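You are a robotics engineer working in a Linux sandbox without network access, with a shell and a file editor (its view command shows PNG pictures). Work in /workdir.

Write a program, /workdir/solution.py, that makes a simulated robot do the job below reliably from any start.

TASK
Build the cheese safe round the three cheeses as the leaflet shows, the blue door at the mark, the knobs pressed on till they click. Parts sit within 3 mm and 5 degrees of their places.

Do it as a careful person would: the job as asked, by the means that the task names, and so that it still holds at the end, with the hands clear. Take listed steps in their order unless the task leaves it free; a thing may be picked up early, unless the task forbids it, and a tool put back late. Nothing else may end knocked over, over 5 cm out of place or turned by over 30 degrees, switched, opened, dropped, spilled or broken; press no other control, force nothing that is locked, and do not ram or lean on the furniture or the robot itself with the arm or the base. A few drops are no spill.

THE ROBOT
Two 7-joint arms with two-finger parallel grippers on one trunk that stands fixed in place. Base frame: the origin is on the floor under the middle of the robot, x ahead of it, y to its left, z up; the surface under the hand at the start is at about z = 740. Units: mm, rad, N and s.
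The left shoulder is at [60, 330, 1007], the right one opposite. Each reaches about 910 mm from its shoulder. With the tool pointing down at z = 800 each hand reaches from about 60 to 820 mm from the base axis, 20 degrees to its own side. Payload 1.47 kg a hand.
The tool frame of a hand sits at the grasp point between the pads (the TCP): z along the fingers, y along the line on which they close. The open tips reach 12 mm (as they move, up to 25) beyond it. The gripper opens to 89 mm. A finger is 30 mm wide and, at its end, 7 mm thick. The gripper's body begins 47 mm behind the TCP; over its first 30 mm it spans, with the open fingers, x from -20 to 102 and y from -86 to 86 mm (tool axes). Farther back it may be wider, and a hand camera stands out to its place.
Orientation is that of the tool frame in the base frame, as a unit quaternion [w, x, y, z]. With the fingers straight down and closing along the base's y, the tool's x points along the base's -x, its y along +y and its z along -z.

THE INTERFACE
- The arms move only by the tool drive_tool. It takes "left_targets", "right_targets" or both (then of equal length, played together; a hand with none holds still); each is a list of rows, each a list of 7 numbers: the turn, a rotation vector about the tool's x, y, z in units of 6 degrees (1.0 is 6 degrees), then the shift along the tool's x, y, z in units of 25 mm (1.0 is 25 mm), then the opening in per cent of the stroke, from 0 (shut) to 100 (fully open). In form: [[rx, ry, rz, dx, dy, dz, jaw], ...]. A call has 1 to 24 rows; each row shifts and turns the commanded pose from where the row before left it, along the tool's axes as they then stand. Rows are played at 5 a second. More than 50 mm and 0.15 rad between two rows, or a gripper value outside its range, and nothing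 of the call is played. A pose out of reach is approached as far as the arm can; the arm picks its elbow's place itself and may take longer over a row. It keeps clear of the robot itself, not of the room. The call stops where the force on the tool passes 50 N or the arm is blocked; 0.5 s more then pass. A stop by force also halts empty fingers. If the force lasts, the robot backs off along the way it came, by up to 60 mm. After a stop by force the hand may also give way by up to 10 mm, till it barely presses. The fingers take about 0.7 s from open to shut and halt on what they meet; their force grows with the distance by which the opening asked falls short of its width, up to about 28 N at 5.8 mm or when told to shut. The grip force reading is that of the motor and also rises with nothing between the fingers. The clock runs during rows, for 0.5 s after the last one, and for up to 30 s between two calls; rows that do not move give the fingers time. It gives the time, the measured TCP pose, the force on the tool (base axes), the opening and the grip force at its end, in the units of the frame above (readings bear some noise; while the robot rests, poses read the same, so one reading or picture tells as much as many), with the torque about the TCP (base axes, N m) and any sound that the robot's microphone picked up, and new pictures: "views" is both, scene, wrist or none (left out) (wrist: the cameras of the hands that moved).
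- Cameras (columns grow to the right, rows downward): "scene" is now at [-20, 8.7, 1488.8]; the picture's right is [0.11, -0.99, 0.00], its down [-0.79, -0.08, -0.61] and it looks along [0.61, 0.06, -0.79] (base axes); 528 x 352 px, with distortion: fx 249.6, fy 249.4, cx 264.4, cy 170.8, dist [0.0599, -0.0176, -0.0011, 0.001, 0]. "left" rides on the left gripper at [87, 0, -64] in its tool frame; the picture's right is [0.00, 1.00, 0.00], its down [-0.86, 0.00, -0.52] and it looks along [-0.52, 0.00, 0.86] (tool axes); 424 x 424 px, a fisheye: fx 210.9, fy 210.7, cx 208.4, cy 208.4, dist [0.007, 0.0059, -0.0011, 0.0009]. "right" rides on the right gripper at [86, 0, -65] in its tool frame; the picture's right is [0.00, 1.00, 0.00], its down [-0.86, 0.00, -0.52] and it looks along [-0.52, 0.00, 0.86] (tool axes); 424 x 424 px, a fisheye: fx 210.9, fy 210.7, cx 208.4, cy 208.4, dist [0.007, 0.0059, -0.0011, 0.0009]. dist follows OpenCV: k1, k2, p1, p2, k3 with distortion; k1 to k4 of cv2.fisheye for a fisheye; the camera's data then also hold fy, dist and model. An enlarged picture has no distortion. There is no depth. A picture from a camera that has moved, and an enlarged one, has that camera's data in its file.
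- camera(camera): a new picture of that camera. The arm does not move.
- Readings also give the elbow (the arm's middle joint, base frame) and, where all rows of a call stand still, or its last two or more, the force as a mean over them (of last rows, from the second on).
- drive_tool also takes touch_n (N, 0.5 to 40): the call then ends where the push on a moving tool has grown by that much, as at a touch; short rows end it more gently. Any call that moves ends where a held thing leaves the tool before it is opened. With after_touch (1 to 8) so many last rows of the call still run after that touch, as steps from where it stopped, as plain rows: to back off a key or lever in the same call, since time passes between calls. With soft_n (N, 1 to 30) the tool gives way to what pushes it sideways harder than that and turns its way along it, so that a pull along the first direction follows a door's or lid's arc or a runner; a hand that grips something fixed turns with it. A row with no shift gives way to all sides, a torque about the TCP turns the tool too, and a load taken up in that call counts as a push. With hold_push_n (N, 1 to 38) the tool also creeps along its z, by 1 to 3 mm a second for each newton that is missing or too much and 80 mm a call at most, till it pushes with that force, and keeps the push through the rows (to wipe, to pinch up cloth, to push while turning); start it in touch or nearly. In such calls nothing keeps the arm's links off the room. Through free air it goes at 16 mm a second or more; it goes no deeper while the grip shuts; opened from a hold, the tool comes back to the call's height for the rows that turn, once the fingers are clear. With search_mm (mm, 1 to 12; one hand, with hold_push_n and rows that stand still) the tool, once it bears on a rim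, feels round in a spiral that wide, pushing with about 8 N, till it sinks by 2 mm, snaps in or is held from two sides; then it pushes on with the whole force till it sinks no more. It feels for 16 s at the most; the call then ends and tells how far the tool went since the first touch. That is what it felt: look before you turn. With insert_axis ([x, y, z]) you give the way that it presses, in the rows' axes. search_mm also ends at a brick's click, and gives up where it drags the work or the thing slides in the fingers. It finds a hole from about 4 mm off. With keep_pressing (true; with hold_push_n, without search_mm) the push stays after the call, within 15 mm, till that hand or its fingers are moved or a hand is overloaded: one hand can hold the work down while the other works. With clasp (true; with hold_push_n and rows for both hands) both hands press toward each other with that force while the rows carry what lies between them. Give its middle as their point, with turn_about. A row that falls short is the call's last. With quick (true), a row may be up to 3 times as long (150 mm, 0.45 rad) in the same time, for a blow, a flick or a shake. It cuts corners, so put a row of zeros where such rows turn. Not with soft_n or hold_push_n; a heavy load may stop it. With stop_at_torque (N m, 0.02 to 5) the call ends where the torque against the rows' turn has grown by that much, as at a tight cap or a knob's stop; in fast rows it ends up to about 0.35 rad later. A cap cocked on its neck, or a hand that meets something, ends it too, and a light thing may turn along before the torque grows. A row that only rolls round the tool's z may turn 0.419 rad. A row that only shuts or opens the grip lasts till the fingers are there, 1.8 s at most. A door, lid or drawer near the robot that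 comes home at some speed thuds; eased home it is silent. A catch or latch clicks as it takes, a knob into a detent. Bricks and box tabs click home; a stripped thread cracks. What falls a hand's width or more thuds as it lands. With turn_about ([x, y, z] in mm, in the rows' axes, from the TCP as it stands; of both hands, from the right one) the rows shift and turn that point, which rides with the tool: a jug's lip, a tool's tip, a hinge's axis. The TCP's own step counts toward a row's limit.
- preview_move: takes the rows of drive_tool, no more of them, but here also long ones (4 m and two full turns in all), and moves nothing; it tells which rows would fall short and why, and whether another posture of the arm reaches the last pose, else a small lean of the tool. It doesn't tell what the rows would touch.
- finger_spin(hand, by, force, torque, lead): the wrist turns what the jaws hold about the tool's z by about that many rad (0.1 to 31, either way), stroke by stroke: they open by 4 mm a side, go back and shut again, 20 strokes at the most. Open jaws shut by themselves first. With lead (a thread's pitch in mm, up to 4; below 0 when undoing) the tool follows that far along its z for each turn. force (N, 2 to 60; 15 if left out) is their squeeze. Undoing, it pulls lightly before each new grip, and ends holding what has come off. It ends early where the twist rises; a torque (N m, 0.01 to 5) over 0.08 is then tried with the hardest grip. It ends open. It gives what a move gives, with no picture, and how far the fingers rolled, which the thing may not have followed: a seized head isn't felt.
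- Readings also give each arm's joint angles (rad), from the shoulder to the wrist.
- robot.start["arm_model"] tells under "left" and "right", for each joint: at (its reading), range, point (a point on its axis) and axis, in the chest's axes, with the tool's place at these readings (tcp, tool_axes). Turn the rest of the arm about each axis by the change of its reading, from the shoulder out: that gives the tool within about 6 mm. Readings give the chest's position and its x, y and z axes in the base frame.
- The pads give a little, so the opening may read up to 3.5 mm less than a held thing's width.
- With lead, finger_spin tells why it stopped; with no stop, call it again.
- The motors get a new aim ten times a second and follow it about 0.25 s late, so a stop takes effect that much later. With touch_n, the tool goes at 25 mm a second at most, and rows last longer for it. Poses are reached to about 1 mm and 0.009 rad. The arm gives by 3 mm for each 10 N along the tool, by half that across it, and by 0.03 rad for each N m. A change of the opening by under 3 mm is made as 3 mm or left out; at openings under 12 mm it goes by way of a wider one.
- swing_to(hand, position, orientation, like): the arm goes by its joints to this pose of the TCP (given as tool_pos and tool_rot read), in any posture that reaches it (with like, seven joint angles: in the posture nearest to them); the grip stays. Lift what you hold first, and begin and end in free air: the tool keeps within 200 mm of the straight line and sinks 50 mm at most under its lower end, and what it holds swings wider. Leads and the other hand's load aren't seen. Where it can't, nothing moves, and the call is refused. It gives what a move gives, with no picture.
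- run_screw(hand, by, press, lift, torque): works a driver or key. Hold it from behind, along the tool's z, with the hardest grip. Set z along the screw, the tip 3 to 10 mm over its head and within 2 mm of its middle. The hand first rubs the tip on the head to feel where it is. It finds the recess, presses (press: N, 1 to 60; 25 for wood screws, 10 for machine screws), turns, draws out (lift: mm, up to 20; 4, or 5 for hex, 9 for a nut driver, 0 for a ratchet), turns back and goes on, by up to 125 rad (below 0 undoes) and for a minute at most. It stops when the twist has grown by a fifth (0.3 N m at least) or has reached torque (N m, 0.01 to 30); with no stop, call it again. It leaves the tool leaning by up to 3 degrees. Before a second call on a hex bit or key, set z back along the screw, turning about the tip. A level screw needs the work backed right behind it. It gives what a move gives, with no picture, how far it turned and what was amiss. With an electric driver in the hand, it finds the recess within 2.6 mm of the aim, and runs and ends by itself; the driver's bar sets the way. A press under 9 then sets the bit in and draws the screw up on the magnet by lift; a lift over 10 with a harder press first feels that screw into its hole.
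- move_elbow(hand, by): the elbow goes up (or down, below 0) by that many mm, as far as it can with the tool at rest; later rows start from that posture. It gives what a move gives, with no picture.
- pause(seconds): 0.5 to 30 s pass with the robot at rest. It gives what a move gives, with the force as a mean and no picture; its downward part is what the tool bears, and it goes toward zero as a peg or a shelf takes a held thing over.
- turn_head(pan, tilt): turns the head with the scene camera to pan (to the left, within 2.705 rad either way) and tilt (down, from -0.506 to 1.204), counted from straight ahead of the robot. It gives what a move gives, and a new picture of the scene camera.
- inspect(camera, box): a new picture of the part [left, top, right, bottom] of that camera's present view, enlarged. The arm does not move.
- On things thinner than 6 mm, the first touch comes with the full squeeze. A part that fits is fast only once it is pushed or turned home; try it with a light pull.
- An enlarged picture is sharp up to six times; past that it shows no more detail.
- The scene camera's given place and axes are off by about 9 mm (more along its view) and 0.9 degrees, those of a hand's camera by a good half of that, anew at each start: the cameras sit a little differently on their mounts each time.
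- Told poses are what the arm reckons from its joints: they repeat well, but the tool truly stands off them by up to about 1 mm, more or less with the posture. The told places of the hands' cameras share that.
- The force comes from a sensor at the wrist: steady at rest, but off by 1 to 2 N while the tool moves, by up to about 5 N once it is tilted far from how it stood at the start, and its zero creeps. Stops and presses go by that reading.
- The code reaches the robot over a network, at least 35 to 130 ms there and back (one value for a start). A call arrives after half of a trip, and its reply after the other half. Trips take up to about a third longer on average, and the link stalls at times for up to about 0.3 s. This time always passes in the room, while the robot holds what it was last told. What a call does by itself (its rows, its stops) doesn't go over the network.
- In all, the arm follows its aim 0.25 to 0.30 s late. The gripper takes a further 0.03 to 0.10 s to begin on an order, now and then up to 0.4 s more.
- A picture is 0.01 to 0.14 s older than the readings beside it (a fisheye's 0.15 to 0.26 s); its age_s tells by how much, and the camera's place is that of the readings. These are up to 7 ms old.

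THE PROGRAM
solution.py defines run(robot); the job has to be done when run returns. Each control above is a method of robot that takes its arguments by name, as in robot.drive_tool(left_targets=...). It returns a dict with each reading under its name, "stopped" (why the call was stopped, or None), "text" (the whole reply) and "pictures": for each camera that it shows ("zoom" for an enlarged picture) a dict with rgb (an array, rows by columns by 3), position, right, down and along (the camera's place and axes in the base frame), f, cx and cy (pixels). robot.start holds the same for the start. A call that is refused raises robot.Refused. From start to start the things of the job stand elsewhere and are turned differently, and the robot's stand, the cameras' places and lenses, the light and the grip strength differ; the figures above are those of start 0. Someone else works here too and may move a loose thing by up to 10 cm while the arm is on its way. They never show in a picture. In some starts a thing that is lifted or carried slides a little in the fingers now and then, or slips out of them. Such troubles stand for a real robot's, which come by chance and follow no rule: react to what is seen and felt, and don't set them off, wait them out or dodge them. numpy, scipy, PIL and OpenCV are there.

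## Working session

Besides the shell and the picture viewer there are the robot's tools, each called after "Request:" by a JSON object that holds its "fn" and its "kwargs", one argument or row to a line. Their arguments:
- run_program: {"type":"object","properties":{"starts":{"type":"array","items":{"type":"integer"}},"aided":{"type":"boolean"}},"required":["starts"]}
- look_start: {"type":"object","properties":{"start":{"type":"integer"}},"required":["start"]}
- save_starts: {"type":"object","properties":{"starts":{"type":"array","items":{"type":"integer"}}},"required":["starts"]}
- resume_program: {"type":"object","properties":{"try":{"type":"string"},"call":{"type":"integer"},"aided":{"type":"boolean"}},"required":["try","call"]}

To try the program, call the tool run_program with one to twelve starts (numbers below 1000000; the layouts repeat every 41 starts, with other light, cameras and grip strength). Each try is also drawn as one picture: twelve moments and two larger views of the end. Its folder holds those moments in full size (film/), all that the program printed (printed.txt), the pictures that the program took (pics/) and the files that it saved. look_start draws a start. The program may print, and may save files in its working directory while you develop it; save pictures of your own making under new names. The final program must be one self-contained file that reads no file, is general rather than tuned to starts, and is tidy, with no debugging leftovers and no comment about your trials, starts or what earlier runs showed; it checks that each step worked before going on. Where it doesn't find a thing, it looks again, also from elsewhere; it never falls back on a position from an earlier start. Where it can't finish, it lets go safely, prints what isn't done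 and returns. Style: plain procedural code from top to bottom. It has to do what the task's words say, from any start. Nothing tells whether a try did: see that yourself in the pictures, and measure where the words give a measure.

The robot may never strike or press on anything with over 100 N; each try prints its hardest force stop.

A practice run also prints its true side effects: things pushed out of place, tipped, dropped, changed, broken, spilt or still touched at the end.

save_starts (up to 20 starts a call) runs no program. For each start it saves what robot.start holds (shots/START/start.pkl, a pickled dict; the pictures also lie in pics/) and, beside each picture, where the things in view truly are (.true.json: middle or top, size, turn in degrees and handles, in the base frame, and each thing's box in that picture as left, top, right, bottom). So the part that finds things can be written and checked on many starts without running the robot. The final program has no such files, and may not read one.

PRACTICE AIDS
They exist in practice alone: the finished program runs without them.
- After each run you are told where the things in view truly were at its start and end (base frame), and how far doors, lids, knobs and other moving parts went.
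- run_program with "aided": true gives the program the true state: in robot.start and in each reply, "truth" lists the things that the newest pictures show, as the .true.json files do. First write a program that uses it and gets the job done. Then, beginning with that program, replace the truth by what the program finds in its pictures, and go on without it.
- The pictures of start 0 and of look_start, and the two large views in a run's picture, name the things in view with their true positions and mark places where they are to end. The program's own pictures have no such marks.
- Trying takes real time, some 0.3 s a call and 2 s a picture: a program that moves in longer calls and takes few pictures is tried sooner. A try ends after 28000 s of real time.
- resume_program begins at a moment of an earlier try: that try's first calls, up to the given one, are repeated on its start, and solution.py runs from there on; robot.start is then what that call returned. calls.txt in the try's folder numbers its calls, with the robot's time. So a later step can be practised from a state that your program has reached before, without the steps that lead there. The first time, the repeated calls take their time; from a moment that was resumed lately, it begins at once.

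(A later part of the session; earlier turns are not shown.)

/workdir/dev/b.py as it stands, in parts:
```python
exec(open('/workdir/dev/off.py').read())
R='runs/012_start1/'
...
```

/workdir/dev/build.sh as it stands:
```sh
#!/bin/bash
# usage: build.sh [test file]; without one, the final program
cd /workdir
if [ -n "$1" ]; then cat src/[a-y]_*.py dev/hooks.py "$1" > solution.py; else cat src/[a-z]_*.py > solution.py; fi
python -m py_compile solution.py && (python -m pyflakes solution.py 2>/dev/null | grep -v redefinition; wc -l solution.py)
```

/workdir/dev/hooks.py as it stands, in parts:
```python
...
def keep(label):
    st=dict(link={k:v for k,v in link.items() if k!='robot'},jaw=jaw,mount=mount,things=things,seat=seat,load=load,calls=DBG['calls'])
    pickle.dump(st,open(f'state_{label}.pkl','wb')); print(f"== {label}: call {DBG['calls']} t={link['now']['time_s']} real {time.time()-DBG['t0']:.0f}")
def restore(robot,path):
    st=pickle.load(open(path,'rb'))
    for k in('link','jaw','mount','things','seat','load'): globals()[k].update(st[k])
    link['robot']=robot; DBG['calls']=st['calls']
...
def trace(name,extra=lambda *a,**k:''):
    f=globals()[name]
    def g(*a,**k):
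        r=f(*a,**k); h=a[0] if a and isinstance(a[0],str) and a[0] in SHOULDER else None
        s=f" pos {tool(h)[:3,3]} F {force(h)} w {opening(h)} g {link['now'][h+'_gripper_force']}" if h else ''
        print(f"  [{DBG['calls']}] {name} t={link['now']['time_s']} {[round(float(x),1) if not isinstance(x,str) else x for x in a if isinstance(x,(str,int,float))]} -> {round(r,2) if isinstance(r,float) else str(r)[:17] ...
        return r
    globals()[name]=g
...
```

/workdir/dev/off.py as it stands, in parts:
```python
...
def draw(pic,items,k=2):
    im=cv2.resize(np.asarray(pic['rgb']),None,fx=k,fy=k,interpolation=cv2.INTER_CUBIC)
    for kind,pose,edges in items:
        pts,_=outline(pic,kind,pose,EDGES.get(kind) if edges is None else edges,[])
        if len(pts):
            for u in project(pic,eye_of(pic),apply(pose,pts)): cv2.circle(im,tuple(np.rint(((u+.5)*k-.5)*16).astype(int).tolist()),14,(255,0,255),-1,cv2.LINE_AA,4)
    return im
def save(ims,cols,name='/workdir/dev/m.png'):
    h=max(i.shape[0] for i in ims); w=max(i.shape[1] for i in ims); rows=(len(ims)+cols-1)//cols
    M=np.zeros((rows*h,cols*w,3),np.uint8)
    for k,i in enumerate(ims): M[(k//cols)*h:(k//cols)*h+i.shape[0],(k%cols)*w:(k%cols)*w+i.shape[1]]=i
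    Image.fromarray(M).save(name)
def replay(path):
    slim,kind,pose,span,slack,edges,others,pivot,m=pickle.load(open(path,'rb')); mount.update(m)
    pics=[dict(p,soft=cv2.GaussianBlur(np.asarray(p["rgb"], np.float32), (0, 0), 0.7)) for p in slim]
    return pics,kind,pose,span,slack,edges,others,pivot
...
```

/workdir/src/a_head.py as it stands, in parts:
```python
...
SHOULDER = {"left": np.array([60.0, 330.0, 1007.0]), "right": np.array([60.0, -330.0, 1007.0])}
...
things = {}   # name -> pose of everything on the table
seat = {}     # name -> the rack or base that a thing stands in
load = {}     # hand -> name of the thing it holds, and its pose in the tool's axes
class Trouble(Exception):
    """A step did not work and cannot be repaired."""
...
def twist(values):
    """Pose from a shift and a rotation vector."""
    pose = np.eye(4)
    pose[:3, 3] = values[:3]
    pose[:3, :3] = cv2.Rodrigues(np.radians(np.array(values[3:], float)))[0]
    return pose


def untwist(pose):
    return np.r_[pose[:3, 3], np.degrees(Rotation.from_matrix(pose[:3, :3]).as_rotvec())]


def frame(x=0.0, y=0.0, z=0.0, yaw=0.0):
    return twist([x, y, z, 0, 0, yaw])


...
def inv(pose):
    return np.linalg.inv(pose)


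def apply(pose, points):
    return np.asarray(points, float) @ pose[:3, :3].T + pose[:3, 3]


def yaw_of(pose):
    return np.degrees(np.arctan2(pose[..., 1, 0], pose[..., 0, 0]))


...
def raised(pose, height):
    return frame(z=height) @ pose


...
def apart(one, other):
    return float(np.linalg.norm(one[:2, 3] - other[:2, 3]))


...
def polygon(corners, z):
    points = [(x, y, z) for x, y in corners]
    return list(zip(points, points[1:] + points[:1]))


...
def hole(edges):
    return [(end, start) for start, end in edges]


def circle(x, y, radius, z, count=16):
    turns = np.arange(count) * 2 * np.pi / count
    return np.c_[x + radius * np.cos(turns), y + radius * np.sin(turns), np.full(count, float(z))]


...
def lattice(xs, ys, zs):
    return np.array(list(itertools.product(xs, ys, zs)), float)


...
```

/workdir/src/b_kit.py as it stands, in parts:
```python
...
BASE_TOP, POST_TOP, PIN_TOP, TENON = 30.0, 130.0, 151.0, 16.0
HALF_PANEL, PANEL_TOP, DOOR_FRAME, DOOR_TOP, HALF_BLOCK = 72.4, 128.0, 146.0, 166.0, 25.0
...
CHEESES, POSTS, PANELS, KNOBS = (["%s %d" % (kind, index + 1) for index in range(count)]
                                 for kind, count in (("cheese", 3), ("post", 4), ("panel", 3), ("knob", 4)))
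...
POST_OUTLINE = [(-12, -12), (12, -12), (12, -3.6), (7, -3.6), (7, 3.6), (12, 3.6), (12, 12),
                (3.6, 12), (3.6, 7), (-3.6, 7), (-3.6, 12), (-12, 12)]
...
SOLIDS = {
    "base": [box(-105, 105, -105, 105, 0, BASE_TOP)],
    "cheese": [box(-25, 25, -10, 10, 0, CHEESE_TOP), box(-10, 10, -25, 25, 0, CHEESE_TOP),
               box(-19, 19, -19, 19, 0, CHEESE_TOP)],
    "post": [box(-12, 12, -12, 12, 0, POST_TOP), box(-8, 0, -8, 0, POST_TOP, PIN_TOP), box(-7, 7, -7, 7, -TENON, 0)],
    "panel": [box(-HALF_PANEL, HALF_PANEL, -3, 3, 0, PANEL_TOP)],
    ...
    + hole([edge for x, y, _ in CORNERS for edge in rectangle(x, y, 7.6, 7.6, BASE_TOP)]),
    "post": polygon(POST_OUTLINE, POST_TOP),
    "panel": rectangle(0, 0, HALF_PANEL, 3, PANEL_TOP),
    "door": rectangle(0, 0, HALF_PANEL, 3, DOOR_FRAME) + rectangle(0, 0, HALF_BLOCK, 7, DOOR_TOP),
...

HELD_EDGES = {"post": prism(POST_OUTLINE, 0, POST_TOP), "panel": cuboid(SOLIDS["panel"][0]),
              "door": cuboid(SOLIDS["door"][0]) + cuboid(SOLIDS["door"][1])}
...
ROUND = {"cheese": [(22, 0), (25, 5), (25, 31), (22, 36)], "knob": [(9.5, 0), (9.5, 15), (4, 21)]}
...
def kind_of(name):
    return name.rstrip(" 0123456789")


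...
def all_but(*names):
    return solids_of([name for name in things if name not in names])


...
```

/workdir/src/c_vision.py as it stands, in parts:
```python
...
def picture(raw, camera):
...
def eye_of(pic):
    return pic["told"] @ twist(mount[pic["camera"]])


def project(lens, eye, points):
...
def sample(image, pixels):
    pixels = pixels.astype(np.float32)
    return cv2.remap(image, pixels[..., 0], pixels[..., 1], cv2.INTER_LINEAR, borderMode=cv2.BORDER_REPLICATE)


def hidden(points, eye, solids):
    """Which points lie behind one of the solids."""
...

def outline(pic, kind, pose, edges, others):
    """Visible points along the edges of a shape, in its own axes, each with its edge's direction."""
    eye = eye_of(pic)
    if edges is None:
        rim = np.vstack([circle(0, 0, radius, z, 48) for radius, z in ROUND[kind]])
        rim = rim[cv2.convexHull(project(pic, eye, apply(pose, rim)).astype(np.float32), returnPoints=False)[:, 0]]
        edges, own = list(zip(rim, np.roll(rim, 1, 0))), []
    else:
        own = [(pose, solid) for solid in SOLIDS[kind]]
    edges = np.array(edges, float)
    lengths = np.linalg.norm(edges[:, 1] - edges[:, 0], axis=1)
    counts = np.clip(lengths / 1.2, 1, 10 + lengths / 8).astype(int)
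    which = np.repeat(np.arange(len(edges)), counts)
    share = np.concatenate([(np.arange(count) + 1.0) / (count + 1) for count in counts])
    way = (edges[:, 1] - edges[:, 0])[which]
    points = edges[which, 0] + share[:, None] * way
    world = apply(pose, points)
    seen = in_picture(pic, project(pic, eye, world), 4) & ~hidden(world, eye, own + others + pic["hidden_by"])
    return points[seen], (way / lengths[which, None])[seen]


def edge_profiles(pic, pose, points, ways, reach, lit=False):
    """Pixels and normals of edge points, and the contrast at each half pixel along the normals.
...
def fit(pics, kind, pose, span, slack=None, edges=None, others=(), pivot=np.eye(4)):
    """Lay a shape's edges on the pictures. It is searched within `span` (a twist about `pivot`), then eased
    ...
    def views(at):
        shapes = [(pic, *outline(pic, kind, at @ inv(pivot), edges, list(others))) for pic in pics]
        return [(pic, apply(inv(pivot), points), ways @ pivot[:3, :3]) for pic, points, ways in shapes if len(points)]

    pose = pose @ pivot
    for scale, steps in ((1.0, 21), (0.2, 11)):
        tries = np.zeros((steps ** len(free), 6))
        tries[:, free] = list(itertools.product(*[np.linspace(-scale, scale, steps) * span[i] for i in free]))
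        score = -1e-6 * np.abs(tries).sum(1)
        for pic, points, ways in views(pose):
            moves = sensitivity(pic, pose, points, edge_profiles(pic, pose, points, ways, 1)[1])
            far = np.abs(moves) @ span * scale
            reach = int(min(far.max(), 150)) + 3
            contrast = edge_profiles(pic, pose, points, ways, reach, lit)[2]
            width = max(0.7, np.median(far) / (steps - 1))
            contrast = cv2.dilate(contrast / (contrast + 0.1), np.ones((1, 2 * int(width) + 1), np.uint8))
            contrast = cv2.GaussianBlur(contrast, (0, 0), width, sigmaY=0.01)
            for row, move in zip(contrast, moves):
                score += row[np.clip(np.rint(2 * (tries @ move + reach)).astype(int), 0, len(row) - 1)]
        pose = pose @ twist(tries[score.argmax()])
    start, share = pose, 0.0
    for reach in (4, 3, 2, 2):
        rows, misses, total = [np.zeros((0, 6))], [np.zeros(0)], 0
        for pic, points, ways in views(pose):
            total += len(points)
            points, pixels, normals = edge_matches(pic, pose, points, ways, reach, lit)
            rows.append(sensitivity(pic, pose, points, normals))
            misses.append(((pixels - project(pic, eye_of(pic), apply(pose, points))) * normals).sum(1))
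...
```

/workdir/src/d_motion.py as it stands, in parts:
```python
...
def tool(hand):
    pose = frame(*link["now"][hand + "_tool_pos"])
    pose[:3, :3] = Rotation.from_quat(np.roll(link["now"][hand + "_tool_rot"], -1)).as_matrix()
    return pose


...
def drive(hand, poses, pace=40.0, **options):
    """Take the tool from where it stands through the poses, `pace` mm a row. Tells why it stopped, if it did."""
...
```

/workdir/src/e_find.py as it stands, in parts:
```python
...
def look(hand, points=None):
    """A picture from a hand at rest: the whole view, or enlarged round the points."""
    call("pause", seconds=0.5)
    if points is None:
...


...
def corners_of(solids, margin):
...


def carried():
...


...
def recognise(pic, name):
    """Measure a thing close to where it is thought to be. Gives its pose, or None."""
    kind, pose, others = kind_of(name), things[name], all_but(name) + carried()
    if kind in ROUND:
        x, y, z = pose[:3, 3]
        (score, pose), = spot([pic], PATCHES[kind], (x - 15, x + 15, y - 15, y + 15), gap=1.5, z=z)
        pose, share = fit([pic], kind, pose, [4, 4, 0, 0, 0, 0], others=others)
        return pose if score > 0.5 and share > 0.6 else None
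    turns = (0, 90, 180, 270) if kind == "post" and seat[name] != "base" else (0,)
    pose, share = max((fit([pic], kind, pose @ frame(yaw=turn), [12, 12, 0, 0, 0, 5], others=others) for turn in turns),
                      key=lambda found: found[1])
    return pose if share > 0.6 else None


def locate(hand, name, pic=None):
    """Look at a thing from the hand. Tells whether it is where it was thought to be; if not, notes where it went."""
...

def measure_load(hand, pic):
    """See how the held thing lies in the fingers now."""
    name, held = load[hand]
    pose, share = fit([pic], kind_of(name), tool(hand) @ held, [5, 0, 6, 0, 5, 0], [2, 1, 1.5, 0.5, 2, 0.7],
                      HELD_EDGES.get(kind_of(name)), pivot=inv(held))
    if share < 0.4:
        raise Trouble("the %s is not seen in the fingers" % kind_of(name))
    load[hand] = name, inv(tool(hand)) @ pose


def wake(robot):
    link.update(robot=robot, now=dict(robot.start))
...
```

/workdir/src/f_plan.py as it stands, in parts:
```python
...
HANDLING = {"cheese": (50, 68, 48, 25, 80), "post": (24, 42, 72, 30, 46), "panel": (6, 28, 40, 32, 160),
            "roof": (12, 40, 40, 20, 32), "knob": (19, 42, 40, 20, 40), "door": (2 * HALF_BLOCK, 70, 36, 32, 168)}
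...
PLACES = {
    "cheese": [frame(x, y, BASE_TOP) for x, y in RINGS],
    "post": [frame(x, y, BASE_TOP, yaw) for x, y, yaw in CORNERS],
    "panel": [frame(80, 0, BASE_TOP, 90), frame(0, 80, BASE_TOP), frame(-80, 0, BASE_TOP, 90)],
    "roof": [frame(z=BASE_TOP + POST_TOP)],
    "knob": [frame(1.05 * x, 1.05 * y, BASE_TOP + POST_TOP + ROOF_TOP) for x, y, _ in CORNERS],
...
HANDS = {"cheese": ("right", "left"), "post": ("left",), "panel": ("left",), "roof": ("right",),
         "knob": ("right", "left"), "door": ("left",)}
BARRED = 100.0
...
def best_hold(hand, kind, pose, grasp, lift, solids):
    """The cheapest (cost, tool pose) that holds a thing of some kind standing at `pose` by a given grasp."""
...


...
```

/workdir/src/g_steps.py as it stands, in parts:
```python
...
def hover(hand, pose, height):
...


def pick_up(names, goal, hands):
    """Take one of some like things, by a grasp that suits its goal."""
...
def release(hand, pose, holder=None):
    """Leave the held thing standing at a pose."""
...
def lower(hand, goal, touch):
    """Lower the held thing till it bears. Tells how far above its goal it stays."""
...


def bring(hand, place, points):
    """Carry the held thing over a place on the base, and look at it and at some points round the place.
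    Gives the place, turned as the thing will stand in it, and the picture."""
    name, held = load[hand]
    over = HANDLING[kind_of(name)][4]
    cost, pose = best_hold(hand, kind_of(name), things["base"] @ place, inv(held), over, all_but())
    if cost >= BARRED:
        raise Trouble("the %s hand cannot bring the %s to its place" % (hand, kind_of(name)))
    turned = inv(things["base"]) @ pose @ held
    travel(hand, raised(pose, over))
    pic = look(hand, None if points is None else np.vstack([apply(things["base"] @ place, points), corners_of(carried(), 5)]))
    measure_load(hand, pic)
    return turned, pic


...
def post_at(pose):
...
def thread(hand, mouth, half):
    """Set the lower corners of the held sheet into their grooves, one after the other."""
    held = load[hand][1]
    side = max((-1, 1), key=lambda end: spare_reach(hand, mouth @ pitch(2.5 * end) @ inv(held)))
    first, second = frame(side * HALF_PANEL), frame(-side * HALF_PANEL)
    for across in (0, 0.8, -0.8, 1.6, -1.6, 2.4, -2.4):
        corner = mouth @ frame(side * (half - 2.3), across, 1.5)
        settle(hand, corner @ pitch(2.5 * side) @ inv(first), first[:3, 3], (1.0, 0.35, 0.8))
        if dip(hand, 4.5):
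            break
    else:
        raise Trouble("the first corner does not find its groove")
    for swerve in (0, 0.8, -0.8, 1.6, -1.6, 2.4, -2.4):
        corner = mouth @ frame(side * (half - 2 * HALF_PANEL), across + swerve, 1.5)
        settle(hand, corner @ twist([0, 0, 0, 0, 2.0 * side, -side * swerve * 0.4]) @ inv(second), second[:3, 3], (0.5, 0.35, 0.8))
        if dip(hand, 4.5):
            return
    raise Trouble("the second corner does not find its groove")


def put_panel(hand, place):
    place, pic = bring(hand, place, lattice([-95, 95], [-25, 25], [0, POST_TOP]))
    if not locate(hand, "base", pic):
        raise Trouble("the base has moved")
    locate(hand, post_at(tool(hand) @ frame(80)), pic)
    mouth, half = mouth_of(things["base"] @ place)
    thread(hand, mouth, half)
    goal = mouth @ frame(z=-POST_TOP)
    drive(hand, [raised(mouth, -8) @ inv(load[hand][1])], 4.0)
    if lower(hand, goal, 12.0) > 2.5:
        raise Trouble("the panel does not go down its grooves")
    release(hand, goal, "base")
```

View /workdir/dev/m.png

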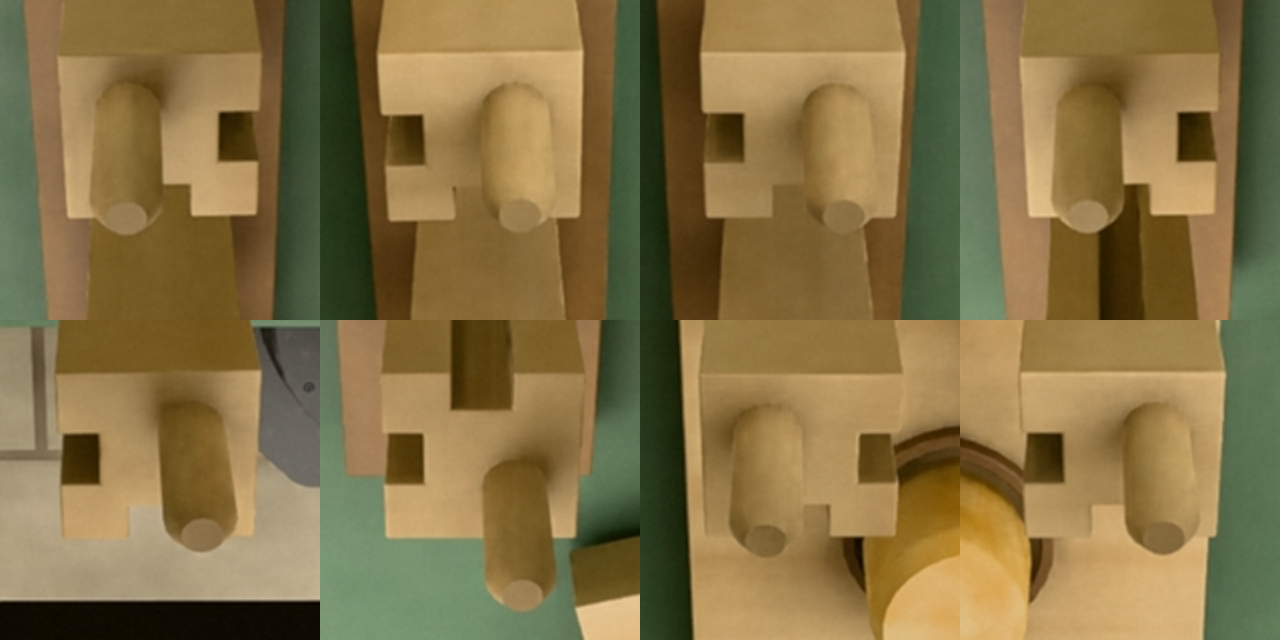

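```bash
cd /workdir && python - <<'EOF'
import re
def sub(f,a,b):
    s=open(f).read(); assert s.count(a)==1,(f,a,s.count(a)); open(f,'w').write(s.replace(a,b))
sub('src/b_kit.py','''    "post": polygon(POST_OUTLINE, POST_TOP),
''','''    "post": [apply(frame(yaw=turn), edge) for turn in (0, 90, 180, 270)
             for edge in polygon([(12, 3.6), (12, 12), (3.6, 12)], POST_TOP)[:2]],
''')
sub('src/b_kit.py','''HELD_EDGES = {''','''GROOVE = polygon([(12, -3.6), (7, -3.6), (7, 3.6), (12, 3.6)], POST_TOP)
HELD_EDGES = {''')
sub('src/c_vision.py','''        score = -1e-6 * np.abs(tries).sum(1)
''','''        score, toll = np.zeros(len(tries)), 0.015 * ((tries[:, free] / span[free]) ** 2).sum(1)
''')
sub('src/c_vision.py','''len(row) - 1)]
''','''len(row) - 1)] - toll
''')
open('src/c_vision.py','a').write('''

def edge_strength(pic, pose, edges):
    """How plainly some edges show in a picture with their left side the lighter one, from 0 to 1."""
    points, ways = outline(pic, "post", pose, edges, [], own=False)
    contrast = edge_profiles(pic, pose, points, ways, 2, True)[2].max(1) if len(points) else np.zeros(1)
    return float(np.mean(contrast / (contrast + 0.1)))


def turned_by_grooves(pic, pose):
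    """A post's pose, turned by quarters so that its grooves lie where the picture shows them."""
    turns = [pose @ frame(yaw=turn) for turn in (0, 90, 180, 270)]
    grooved = np.array([edge_strength(pic, turn, GROOVE[:3]) - edge_strength(pic, turn, hole(GROOVE[3:])) for turn in turns])
    return turns[np.argmax(grooved + np.roll(grooved, -1))]
''')
sub('src/c_vision.py','''def outline(pic, kind, pose, edges, others):
    """Visible points along the edges of a shape, in its own axes, each with its edge's direction."""
    eye = eye_of(pic)
    if edges is None:
        rim = np.vstack([circle(0, 0, radius, z, 48) for radius, z in ROUND[kind]])
        rim = rim[cv2.convexHull(project(pic, eye, apply(pose, rim)).astype(np.float32), returnPoints=False)[:, 0]]
        edges, own = list(zip(rim, np.roll(rim, 1, 0))), []
    else:
        own = [(pose, solid) for solid in SOLIDS[kind]]
    edges = np.array(edges, float)
''','''def outline(pic, kind, pose, edges, others):
    """Visible points along the edges of a shape, in its own axes, each with its edge's direction."""
    if edges is not None:
        return points_along(pic, pose, edges, others + [(pose, solid) for solid in SOLIDS[kind]])
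    rim = np.vstack([circle(0, 0, radius, z, 48) for radius, z in ROUND[kind]])
    rim = rim[cv2.convexHull(project(pic, eye_of(pic), apply(pose, rim)).astype(np.float32), returnPoints=False)[:, 0]]
    return points_along(pic, pose, list(zip(rim, np.roll(rim, 1, 0))), others)


def points_along(pic, pose, edges, solids):
    eye, edges = eye_of(pic), np.array(edges, float)
''')
sub('src/c_vision.py','hidden(world, eye, own + others + pic["hidden_by"])','hidden(world, eye, solids + pic["hidden_by"])')
sub('src/c_vision.py','outline(pic, "post", pose, edges, [], own=False)','points_along(pic, pose, edges, [])')
sub('src/e_find.py','''    turns = (0, 90, 180, 270) if kind == "post" and seat[name] != "base" else (0,)
    pose, share = max((fit([pic], kind, pose @ frame(yaw=turn), [12, 12, 0, 0, 0, 5], others=others) for turn in turns),
                      key=lambda found: found[1])
    return pose if share > 0.6 else None
''','''    pose, share = fit([pic], kind, pose, [12, 12, 0, 0, 0, 5], others=others)
    if share < 0.55:
        return None
    return turned_by_grooves(pic, pose) if kind == "post" and seat[name] != "base" else pose
''')
EOF
cat > dev/c.py <<'EOF'
exec(open('/workdir/dev/off.py').read())
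for n in (14,22,25,32,41,43,20,31,38,49):
    pics,kind,pose,span,slack,edges,others,pivot=replay(f'/workdir/runs/013_start1/fit{n:03d}.pkl')
    Q,sh=fit(pics,kind,pose,span,slack,edges,others,pivot)
    turns=[Q @ frame(yaw=turn) for turn in (0, 90, 180, 270)]
    g=np.array([edge_strength(pics[0], turn, GROOVE[:3]) - edge_strength(pics[0], turn, hole(GROOVE[3:])) for turn in turns])
    print(n,Q[:2,3],round(sh,2),g,g+np.roll(g,-1),yaw_of(turned_by_grooves(pics[0],Q)))
rng=np.random.default_rng(0)
for r,n in [('013',2),('013',5),('013',8),('013',18),('013',29),('013',36),('013',47),('014',2)]:
    pics,kind,pose,span,slack,edges,others,pivot=replay(f'/workdir/runs/{r}_start1/fit{n:03d}.pkl')
    for k in range(3):
        d=np.zeros(6) if k==0 else rng.uniform(-1,1,6)*[3,0,4,0,3*(kind not in ROUND),0]
        p=pose@pivot@twist(d)@inv(pivot)
        P,_=fit(pics,kind,p,np.zeros(6),[0,1,0,.5,0,.7],edges,others,pivot)
        Q,sh=fit(pics,kind,P,[5,0,6,0,5*(kind not in ROUND),0],[2,1,1.5,.5,2*(kind not in ROUND),.7],edges,others,pivot)
        print(r,n,kind,'start',d,'end',untwist(inv(pose@pivot)@Q@pivot),round(sh,2))
EOF
python dev/c.py
```

```text
14 [360.14 378.22] 0.94 [ 0.35  0.81  0.19 -0.69] [ 1.16  1.   -0.5  -0.34] -88.99016724224052
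22 [363.51 198.69] 1.0 [ 0.35  0.29 -0.74 -0.58] [ 0.64 -0.45 -1.32 -0.23] 0.9498212912284993
25 [363.51 198.62] 1.0 [ 0.26  0.42 -0.72 -0.6 ] [ 0.69 -0.3  -1.32 -0.33] 0.9729350691209936
32 [360.85 318.44] 0.92 [ 0.22  0.78  0.13 -0.7 ] [ 1.    0.91 -0.57 -0.49] -88.36623478781715
41 [362.08 258.57] 0.74 [ 0.71  0.24 -0.54 -0.3 ] [ 0.96 -0.3  -0.84  0.41] 91.16975211630012
43 [362.04 258.75] 0.86 [ 0.72  0.71 -0.37  0.02] [ 1.43  0.34 -0.35  0.74] 90.6742576900208
20 [621.13   5.9 ] 0.63 [-0.13  0.34 -0.48 -0.76] [ 0.22 -0.14 -1.25 -0.89] 105.73583654249205
31 [466.1 -37.8] 0.83 [ 0.53  0.08 -0.77 -0.69] [ 0.61 -0.69 -1.45 -0.16] 15.80251559017268
38 [575.68 159.73] 0.46 [ 0.21  0.59 -0.02 -0.35] [ 0.79  0.56 -0.37 -0.14] -158.4311748221154
49 [422.51 116.18] 1.0 [ 0.72  0.22 -0.15 -0.73] [ 0.93  0.07 -0.88 -0.02] -74.4516689370198
013 2 cheese start [0. 0. 0. 0. 0. 0.] end [-0.33 -0.12 -0.41  0.03 -0.   -0.01] 0.5
013 2 cheese start [ 0.82 -0.   -3.67 -0.    0.    0.  ] end [ 0.73  0.12 -1.09 -0.06  0.   -0.02] 0.58
013 2 cheese start [ 0.64  0.    0.35  0.    0.   -0.  ] end [ 0.99  0.25 -1.32 -0.04  0.   -0.01] 0.58
013 5 cheese start [0. 0. 0. 0. 0. 0.] end [ 0.89 -0.21 -0.76  0.06  0.    0.  ] 0.64
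013 5 cheese start [ 2.14 -0.    1.84 -0.    0.    0.  ] end [ 1.93  0.36 -1.58 -0.02 -0.   -0.02] 0.67
013 5 cheese start [-1.2  -0.   -3.77 -0.    0.    0.  ] end [ 0.96 -0.49 -0.75  0.1  -0.    0.01] 0.58
013 8 cheese start [0. 0. 0. 0. 0. 0.] end [ 0.01 -0.04 -1.28 -0.09 -0.    0.02] 0.57
013 8 cheese start [ 0.69 -0.    3.98  0.    0.    0.  ] end [-0.16 -0.04 -1.21 -0.04  0.    0.01] 0.58
013 8 cheese start [ 1.13 -0.   -2.92  0.    0.   -0.  ] end [ 1.1   0.18 -1.97 -0.07  0.    0.03] 0.58
013 18 post start [0. 0. 0. 0. 0. 0.] end [ 0.72 -0.44  0.2  -0.14  0.34 -0.08] 0.93
013 18 post start [-0.08  0.    3.47 -0.    0.43 -0.  ] end [-1.3  -0.14  2.05 -0.01  1.03  0.01] 0.86
013 18 post start [ 0.57 -0.   -0.87  0.   -1.64  0.  ] end [ 0.79 -0.46  0.02 -0.2  -0.03 -0.23] 0.88
013 29 post start [0. 0. 0. 0. 0. 0.] end [-0.3   0.23 -0.05  0.12  0.51  0.01] 0.93
013 29 post start [-2.5   0.    2.3  -0.    2.26 -0.  ] end [-0.23  0.23 -0.1   0.1   0.5  -0.11] 0.93
013 29 post start [-0.98 -0.   -0.4   0.   -1.62 -0.  ] end [-0.22  0.22 -0.12  0.15  0.48  0.11] 0.93
013 36 post start [0. 0. 0. 0. 0. 0.] end [ 0.26  0.23 -0.21 -0.2  -0.06  0.02] 0.91
013 36 post start [-0.57 -0.   -3.27  0.   -1.21  0.  ] end [ 0.26  0.24 -0.21 -0.2  -0.06  0.  ] 0.91
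013 36 post start [-1.8   0.   -1.08 -0.    0.77  0.  ] end [ 0.32  0.23 -0.25 -0.22 -0.08 -0.07] 0.91
013 47 post start [0. 0. 0. 0. 0. 0.] end [ 0.29  0.12 -0.15 -0.37  0.05 -0.05] 0.94
013 47 post start [-0.36  0.   -0.   -0.    0.72  0.  ] end [ 0.29  0.11 -0.15 -0.37  0.04 -0.02] 0.94
013 47 post start [ 2.69 -0.    2.06 -0.    0.18  0.  ] end [ 0.33  0.11 -0.19 -0.38  0.01 -0.05] 0.94
014 2 panel start [0. 0. 0. 0. 0. 0.] end [-1.27  0.71  0.63  0.23 -0.19 -0.25] 0.92
014 2 panel start [-0.51  0.    1.69  0.   -2.31  0.  ] end [-1.31  0.72  0.65  0.24 -0.14 -0.25] 0.93
014 2 panel start [ 2.56  0.   -3.88  0.    2.89  0.  ] end [-1.33  0.72  0.67  0.24 -0.14 -0.25] 0.92
```

```bash
cd /workdir && cat > dev/c.py <<'EOF'
exec(open('/workdir/dev/off.py').read())
ims=[]
for n in (14,32):
    pics,kind,pose,span,slack,edges,others,pivot=replay(f'/workdir/runs/013_start1/fit{n:03d}.pkl')
    Q,sh=fit(pics,kind,pose,span,slack,edges,others,pivot)
    turns=[Q @ frame(yaw=turn) for turn in (0, 90, 180, 270)]
    print(n,np.array([[edge_strength(pics[0], turn, [e]) for e in GROOVE[:3]+hole(GROOVE[3:])] for turn in turns]))
for r,n in [('013',20),('013',31),('013',38),('013',49),('014',4)]:
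    pics,kind,pose,span,slack,edges,others,pivot=replay(f'/workdir/runs/{r}_start1/fit{n:03d}.pkl')
    for d in ([0,0,0],[1.5,-1,0,2],[-1.5,1,0,-2]):
        Q,sh=fit(pics,kind,pose@frame(*d),[3,3,0,0,0,3],None,HELD_EDGES['post'],others)
        print(n,untwist(inv(pose)@Q),round(sh,2))
for n in (2,5,8):
    pics,kind,pose,span,slack,edges,others,pivot=replay(f'/workdir/runs/013_start1/fit{n:03d}.pkl')
    ims.append(draw(pics[0],[(kind,pose,None)],1))
save(ims,3)
EOF
python dev/c.py
```

```text
14 [[0.29 0.48 0.82 0.17]
 [0.84 0.86 0.85 0.04]
 [0.27 0.27 0.24 0.07]
 [0.03 0.04 0.04 0.73]]
32 [[0.3  0.48 0.82 0.31]
 [0.85 0.86 0.85 0.07]
 [0.28 0.21 0.25 0.11]
 [0.06 0.02 0.07 0.75]]
20 [ 0.2   0.58  0.   -0.    0.    0.77] 0.94
20 [ 0.21  0.58  0.   -0.    0.    0.78] 0.94
20 [ 0.21  0.58  0.   -0.    0.    0.78] 0.94
31 [ 0.76  0.44  0.    0.   -0.    0.17] 0.98
31 [ 0.76  0.44  0.   -0.    0.    0.16] 0.98
31 [ 0.76  0.44  0.    0.   -0.    0.16] 0.97
38 [-0.48  0.48  0.    0.   -0.    0.38] 0.82
38 [-0.8   0.47  0.    0.   -0.    0.07] 0.84
38 [-0.8   0.47  0.    0.   -0.    0.08] 0.84
49 [-0.13  0.24  0.   -0.    0.   -0.05] 0.99
49 [-0.13  0.24  0.   -0.    0.   -0.07] 0.99
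49 [-0.13  0.24  0.   -0.    0.   -0.06] 0.99
4 [ 0.5  -0.48  0.   -0.    0.   -1.05] 0.93
4 [ 0.51 -0.46  0.   -0.    0.   -1.16] 0.95
4 [ 0.5  -0.47  0.   -0.    0.   -1.14] 0.94
```

View /workdir/dev/m.png

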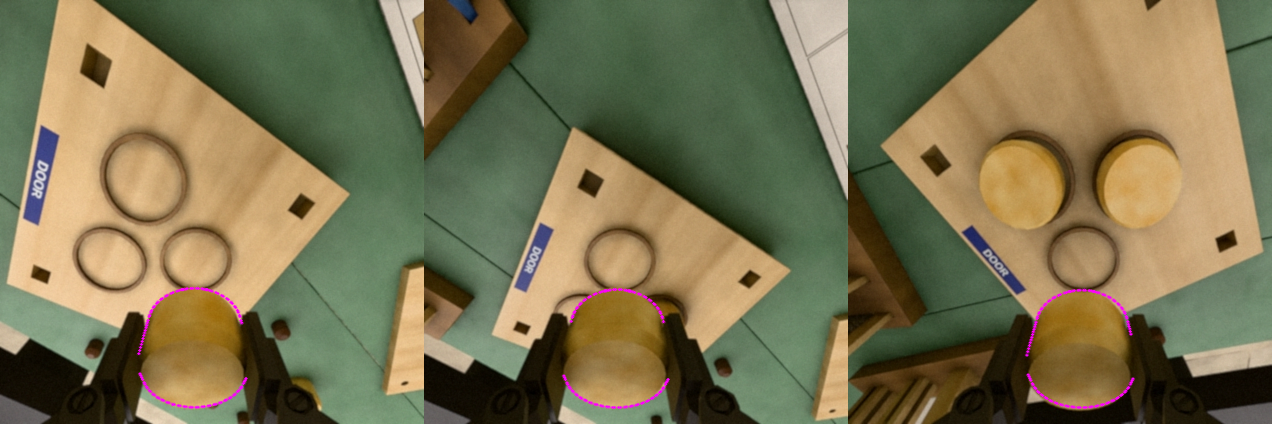

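```bash
cd /workdir && cat > dev/c.py <<'EOF'
exec(open('/workdir/dev/off.py').read())
ims=[]
for n in (14,32):
    pics,kind,pose,span,slack,edges,others,pivot=replay(f'/workdir/runs/013_start1/fit{n:03d}.pkl')
    Q,sh=fit(pics,kind,pose,span,slack,edges,others,pivot); pic=pics[0]
    T=Q@frame(yaw=180)
    P=apply(T,[(x,0,130) for x in np.arange(5,16,.5)]); u=project(pic,eye_of(pic),P)
    print(np.c_[np.arange(5,16,.5),u,sample(pic['soft'],u[None])[0]].round(0).astype(int).tolist())
    ims.append(draw(pic,[('post',T,GROOVE)],1.5))
save(ims,2)
EOF
python dev/c.py
```

```text
[[5, 209, 187, 106, 80, 36], [6, 209, 186, 100, 74, 30], [6, 209, 184, 94, 68, 24], [6, 209, 182, 91, 66, 21], [7, 209, 180, 92, 67, 22], [8, 208, 178, 93, 68, 22], [8, 208, 177, 96, 70, 26], [8, 208, 175, 101, 74, 30], [9, 208, 173, 104, 78, 32], [10, 208, 171, 106, 80, 33], [10, 208, 169, 110, 83, 37], [10, 208, 168, 114, 88, 42], [11, 208, 166, 117, 91, 45], [12, 208, 164, 121, 94, 47], [12, 208, 162, 128, 101, 51], [12, 208, 160, 135, 108, 55], [13, 208, 158, 134, 106, 52], [14, 208, 157, 132, 104, 50], [14, 208, 155, 133, 104, 51], [14, 208, 153, 133, 105, 51], [15, 208, 151, 133, 105, 51], [16, 208, 149, 133, 105, 51]]
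[[5, 212, 188, 102, 76, 29], [6, 212, 186, 96, 70, 24], [6, 212, 185, 90, 65, 19], [6, 212, 183, 89, 64, 18], [7, 212, 181, 93, 67, 20], [8, 212, 179, 95, 69, 20], [8, 212, 177, 96, 70, 21], [8, 212, 176, 101, 74, 25], [9, 212, 174, 105, 77, 28], [10, 212, 172, 108, 80, 31], [10, 212, 170, 113, 85, 36], [10, 212, 169, 117, 88, 39], [11, 212, 167, 120, 91, 42], [12, 211, 165, 124, 95, 45], [12, 211, 163, 129, 101, 48], [12, 211, 161, 135, 108, 53], [13, 211, 159, 135, 109, 54], [14, 211, 158, 134, 109, 54], [14, 211, 156, 136, 110, 55], [14, 211, 154, 139, 113, 58], [15, 211, 152, 139, 113, 58], [16, 211, 150, 139, 112, 57]]
```

View /workdir/dev/m.png

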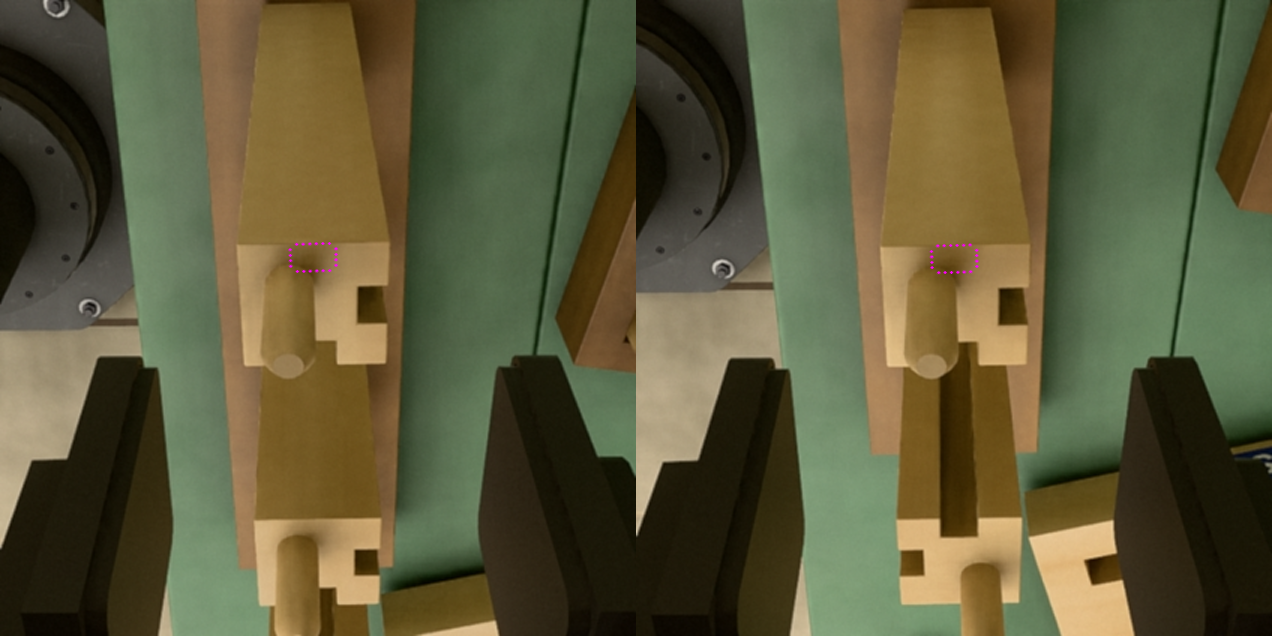

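```bash
cd /workdir && cat > dev/ed.py <<'EOF'
def sub(f,a,b):
    f='/workdir/src/'+f; s=open(f).read(); assert s.count(a)==1,(f,a,s.count(a)); open(f,'w').write(s.replace(a,b))
def func(f,name,new):
    import re
    f='/workdir/src/'+f; s=open(f).read(); m=re.search(r'^def %s\(.*?(?=^\S|\Z)'%name,s,re.S|re.M); assert m,(f,name)
    rest=s[m.end():]
    open(f,'w').write(s[:m.start()]+(new.strip('\n')+'\n\n\n' if new else '')+rest)
EOF
python - <<'EOF'
exec(open('/workdir/dev/ed.py').read())
func('c_vision.py','edge_strength','')
func('c_vision.py','turned_by_grooves','''
def turned_by_grooves(pic, pose):
    """A post's pose, turned by quarters so that its grooves lie where the picture shows them.
    A groove on the far side shows less plainly than one that faces the camera."""
    turns, grooved = [pose @ frame(yaw=turn) for turn in (0, 90, 180, 270)], []
    for turn in turns:
        points, ways = points_along(pic, turn, GROOVE, [])
        contrast = edge_profiles(pic, turn, points, ways, 2, True)[2].max(1) if len(points) else np.zeros(1)
        facing = np.cos(np.arctan2(*apply(inv(turn), eye_of(pic)[:3, 3])[1::-1]))
        grooved.append(np.mean(contrast / (contrast + 0.1)) - 0.12 * facing)
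    return turns[np.argmax(grooved + np.roll(grooved, -1))]
''')
sub('b_kit.py','(12, 3.6)], POST_TOP)\n','(12, 3.6)], POST_TOP)[:3]\n')
sub('e_find.py','''    pose, share = fit([pic], kind, pose, [12, 12, 0, 0, 0, 5], others=others)
    if share < 0.55:
        return None
    return turned_by_grooves(pic, pose) if kind == "post" and seat[name] != "base" else pose
''','''    if seat.get(name) == "base" and kind in HELD_EDGES:
        pose, share = fit([pic], kind, pose, [3, 3, 0, 0, 0, 3], edges=HELD_EDGES[kind], others=others)
        return pose if share > 0.55 else None
    pose, share = fit([pic], kind, pose, [12, 12, 0, 0, 0, 5], others=others)
    if share < 0.55:
        return None
    return turned_by_grooves(pic, pose) if kind == "post" else pose
''')
func('e_find.py','measure_load','''
def measure_load(hand, pic):
    """See how the held thing lies in the fingers now."""
    name, held = load[hand]
    kind, pose, tips = kind_of(name), tool(hand) @ held, kind_of(name) not in ROUND
    for span, slack in (([0] * 6, [0, 1, 0, 0.5, 0, 0.7]), ([6, 0, 7, 0, 5 * tips, 0], [2, 1, 1.5, 0.5, 2 * tips, 0.7])):
        pose, share = fit([pic], kind, pose, span, slack, HELD_EDGES.get(kind), pivot=inv(held))
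    if share < 0.4:
        raise Trouble("the %s is not seen in the fingers" % kind)
    load[hand] = name, inv(tool(hand)) @ pose
''')
func('g_steps.py','bring','''
def bring(hand, place, points, inward=0.0):
    """Carry the held thing over a place on the base, or some mm inward of it, and look at it and at some points
    round the place. Gives the place, turned as the thing will stand in it, and the picture."""
    name, held = load[hand]
    over = HANDLING[kind_of(name)][4]
    cost, pose = best_hold(hand, kind_of(name), things["base"] @ place, inv(held), over, all_but())
    if cost >= BARRED:
        raise Trouble("the %s hand cannot bring the %s to its place" % (hand, kind_of(name)))
    turned = inv(things["base"]) @ pose @ held
    hover(hand, frame(*things["base"][:3, :2] @ place[:2, 3] * -inward / 80) @ pose, over)
    pic = look(hand, None if points is None else np.vstack([apply(things["base"] @ place, points), corners_of(carried(), 5)]))
    measure_load(hand, pic)
    return turned, pic
''')
func('g_steps.py','put_panel','''
def put_panel(hand, place):
    place, pic = bring(hand, place, lattice([-105, 105], [-25, 25], [0, POST_TOP]), 45.0)
    if not locate(hand, "base", pic):
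        raise Trouble("the base has moved")
    for side in (-80, 80):
        locate(hand, post_at(things["base"] @ place @ frame(side)), pic)
    mouth, half = mouth_of(things["base"] @ place)
    thread(hand, mouth, half)
    goal = mouth @ frame(z=-POST_TOP)
    drive(hand, [raised(mouth, -8) @ inv(load[hand][1])], 4.0)
    if lower(hand, goal, 12.0) > 2.5:
        raise Trouble("the panel does not go down its grooves")
    release(hand, goal, "base")
''')
sub('g_steps.py','''    first, second = frame(side * HALF_PANEL), frame(-side * HALF_PANEL)
''','''    first, second = frame(side * HALF_PANEL), frame(-side * HALF_PANEL)
    drive(hand, [raised(mouth, 12) @ inv(held)], 20.0)
''')
EOF
cat > dev/r3.py <<'EOF'
trace('dip')
_mo=mouth_of
def mouth_of(g):
    m,h=_mo(g); print('  mouth',untwist(inv(g)@m),'half',round(h,2)); return m,h
def run(robot):
    restore(robot,'/workdir/runs/013_start1/state_post4.pkl')
    for place in sorted(PLACES['panel'],key=lambda p:-apart(things['base']@p,frame(*SHOULDER['left']))):
        h=pick_up([n for n in PANELS if seat[n]!='base'],things['base']@place,HANDS['panel']); keep('held%d'%sum(seat.get(n)=='base' for n in PANELS)); put_panel(h,place); keep('panel%d'%sum(seat[n]=='base' for n in PANELS))
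EOF
dev/build.sh dev/r3.py
```

```text
1311 solution.py
```

Request:
{"fn": "resume_program", "kwargs": {
  "try": "013_start1",
  "call": 191
}}

```text
start 1: the program ran to its end; ended at 392 s after 67 calls; force stops 0; side effects: none; picture: runs/015_start1/film.png
truly, at the start (base frame, mm): cheese safe base middle [583.0, 57.0, 757.0], turned -172.0 degrees; small round cheese middle [394.0, -62.0, 758.0], turned -5.0 degrees; small round cheese middle [481.0, -224.0, 758.0], turned -90.0 degrees; small round cheese middle [423.0, -344.0, 758.0], turned 95.0 degrees; grooved post middle [360.0, 379.0, 831.0], turned -89.0 degrees; grooved post middle [361.0, 319.0, 831.0], turned -89.0 degrees; grooved post middle [362.0, 259.0, 831.0], turned 91.0 degrees; grooved post middle [363.0, 199.0, 831.0], turned 1.0 degrees; gauze panel middle [479.0, 353.0, 810.0], turned -99.0 degrees; gauze panel middle [520.0, 346.0, 810.0], turned -99.0 degrees; gauze panel middle [562.0, 340.0, 810.0], turned -99.0 degrees; sliding door panel middle [605.0, 333.0, 829.0], turned -99.0 degrees; cheese safe roof middle [711.0, -273.0, 757.0], turned 153.0 degrees; post knob middle [352.0, 24.0, 750.0], turned 150.0 degrees; post knob middle [390.0, 124.0, 750.0], turned 153.0 degrees; post knob middle [412.0, 36.0, 750.0], turned -169.0 degrees
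truly, at the end (base frame, mm): cheese safe base middle [521.0, 61.0, 757.0], turned -164.0 degrees; small round cheese middle [530.0, 31.0, 788.0], turned -4.0 degrees; small round cheese middle [547.0, 101.0, 788.0], turned -89.0 degrees; small round cheese middle [478.0, 81.0, 788.0], turned 35.0 degrees; grooved post middle [620.0, 5.0, 837.0], turned 106.0 degrees; grooved post middle [576.0, 159.0, 837.0], turned -165.0 degrees; grooved post middle [422.0, 117.0, 837.0], turned -74.0 degrees; grooved post middle [466.0, -37.0, 837.0], turned 15.0 degrees; gauze panel middle [544.0, -16.0, 834.0], turned 16.0 degrees; gauze panel middle [598.0, 82.0, 834.0], turned 106.0 degrees; gauze panel middle [444.0, 40.0, 834.0], turned -74.0 degrees; sliding door panel middle [605.0, 333.0, 829.0], turned -99.0 degrees; cheese safe roof middle [711.0, -273.0, 757.0], turned 153.0 degrees; post knob middle [352.0, 24.0, 750.0], turned 150.0 degrees; post knob middle [384.0, -153.0, 750.0], turned 153.0 degrees; post knob middle [384.0, -225.0, 750.0], turned 176.0 degrees
 0.   -0.    0.   -1.51] share 0.79 at [619.85   5.12 770.  ] 104.4
  [222] fit#12 post d[ 0.17 -0.57  0.    0.    0.    0.8 ] share 0.93 at [576.16 159.52 770.  ] -163.1
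  mouth [ -0.16  -0.55 130.    -0.     0.     0.07] half 73.23
  [224] settle t=344.2 ['left'] ->  pos [ 598.1   81.  1037.6] F [ 0.2 -0.3  0.3] w 6.0 g 24.2 miss [ 0.59  0.11 -0.69] rot [-0.26 -0.16  0.17]
  [225] dip t=345.3 ['left', 4.5] -> True pos [ 597.5   81.3 1033.2] F [-0.1 -0.3  0.2] w 6.0 g 23.9 
  [226] settle t=346.1 ['left'] ->  pos [ 597.9   83.5 1031.9] F [ 0.  -0.6  0.1] w 6.0 g 24.4 miss [-0.21 -0.02 -0.64] rot [0.21 0.11 0.18]
  [227] dip t=347.2 ['left', 4.5] -> True pos [ 597.7   83.6 1026.6] F [-0.1 -0.7  0.1] w 6.0 g 24.3 
  [230] lower t=355.7 ['left', 12.0] -> 0.26 pos [600.5  77.1 902.6] F [-1.   0.5  4.8] w 6.0 g 24.8 
  [231] set_jaw t=357.1 ['left', 28.0] ->  pos [600.3  77.1 902.5] F [-0.2 -0.2  0.5] w 28.0 g 0.0 
== panel2: call 232 t=358.3 real 146
  [235] fit#13 panel d[-1.95  3.75  0.    0.    0.    2.82] share 0.77 at [561.61 338.76 746.  ] -99.2
  [238] set_jaw t=366.5 ['left', 0.0] ->  pos [555.8 299.  882.3] F [ 0.  -0.4  0.6] w 6.0 g 24.0 
== held2: call 239 t=367.9 real 160
  [242] fit#14 panel d[-0.    0.53  0.    0.02  0.   -0.04] share 0.92 at [486.08  51.   928.78] -74.2
  [242] fit#15 panel d[ 0.03 -0.06 -0.85 -0.01 -0.23  0.05] share 0.98 at [486.04  51.2  929.73] -74.2
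  [242] fit#16 base d[0.   0.31 0.   0.   0.   0.08] share 1.00 at [520.67  60.36 740.  ] -164.2
  [242] fit#17 post d[-0.92  0.19  0.   -0.    0.    0.37] share 0.96 at [422.   116.63 770.  ] -73.9
  [242] fit#18 post d[ 0.11  0.03  0.    0.   -0.   -0.43] share 0.80 at [465.72 -37.92 770.  ] 15.4
  mouth [ -0.74   0.42 130.     0.     0.    -0.02] half 73.31
  [248] settle t=377.2 ['left'] ->  pos [ 453.6    4.1 1041. ] F [ 0.2 -0.7 -0.2] w 6.0 g 24.4 miss [-0.94 -0.04  0.52] rot [-0.05  0.16 -0.11]
  [249] dip t=378.3 ['left', 4.5] -> True pos [ 453.6    4.5 1037.2] F [ 0.2 -1.  -0.2] w 6.0 g 24.7 
  [252] settle t=380.6 ['left'] ->  pos [ 452.7    6.9 1035.6] F [ 0.  -0.4 -0.3] w 6.0 g 24.7 miss [-0.2   0.33 -0.02] rot [-0.05 -0.34 -0.11]
  [253] dip t=381.8 ['left', 4.5] -> True pos [ 452.6    6.6 1031.3] F [ 0.3 -0.6  0. ] w 6.0 g 23.9 
  [256] lower t=390.1 ['left', 12.0] -> 1.03 pos [455.3   1.  906.5] F [-0.2 -2.8  3.5] w 6.0 g 24.4 
  [257] set_jaw t=391.5 ['left', 28.0] ->  pos [455.4   0.9 906.3] F [-0.2 -0.5  0.1] w 28.0 g 0.1 
== panel3: call 258 t=392.4 real 223
```

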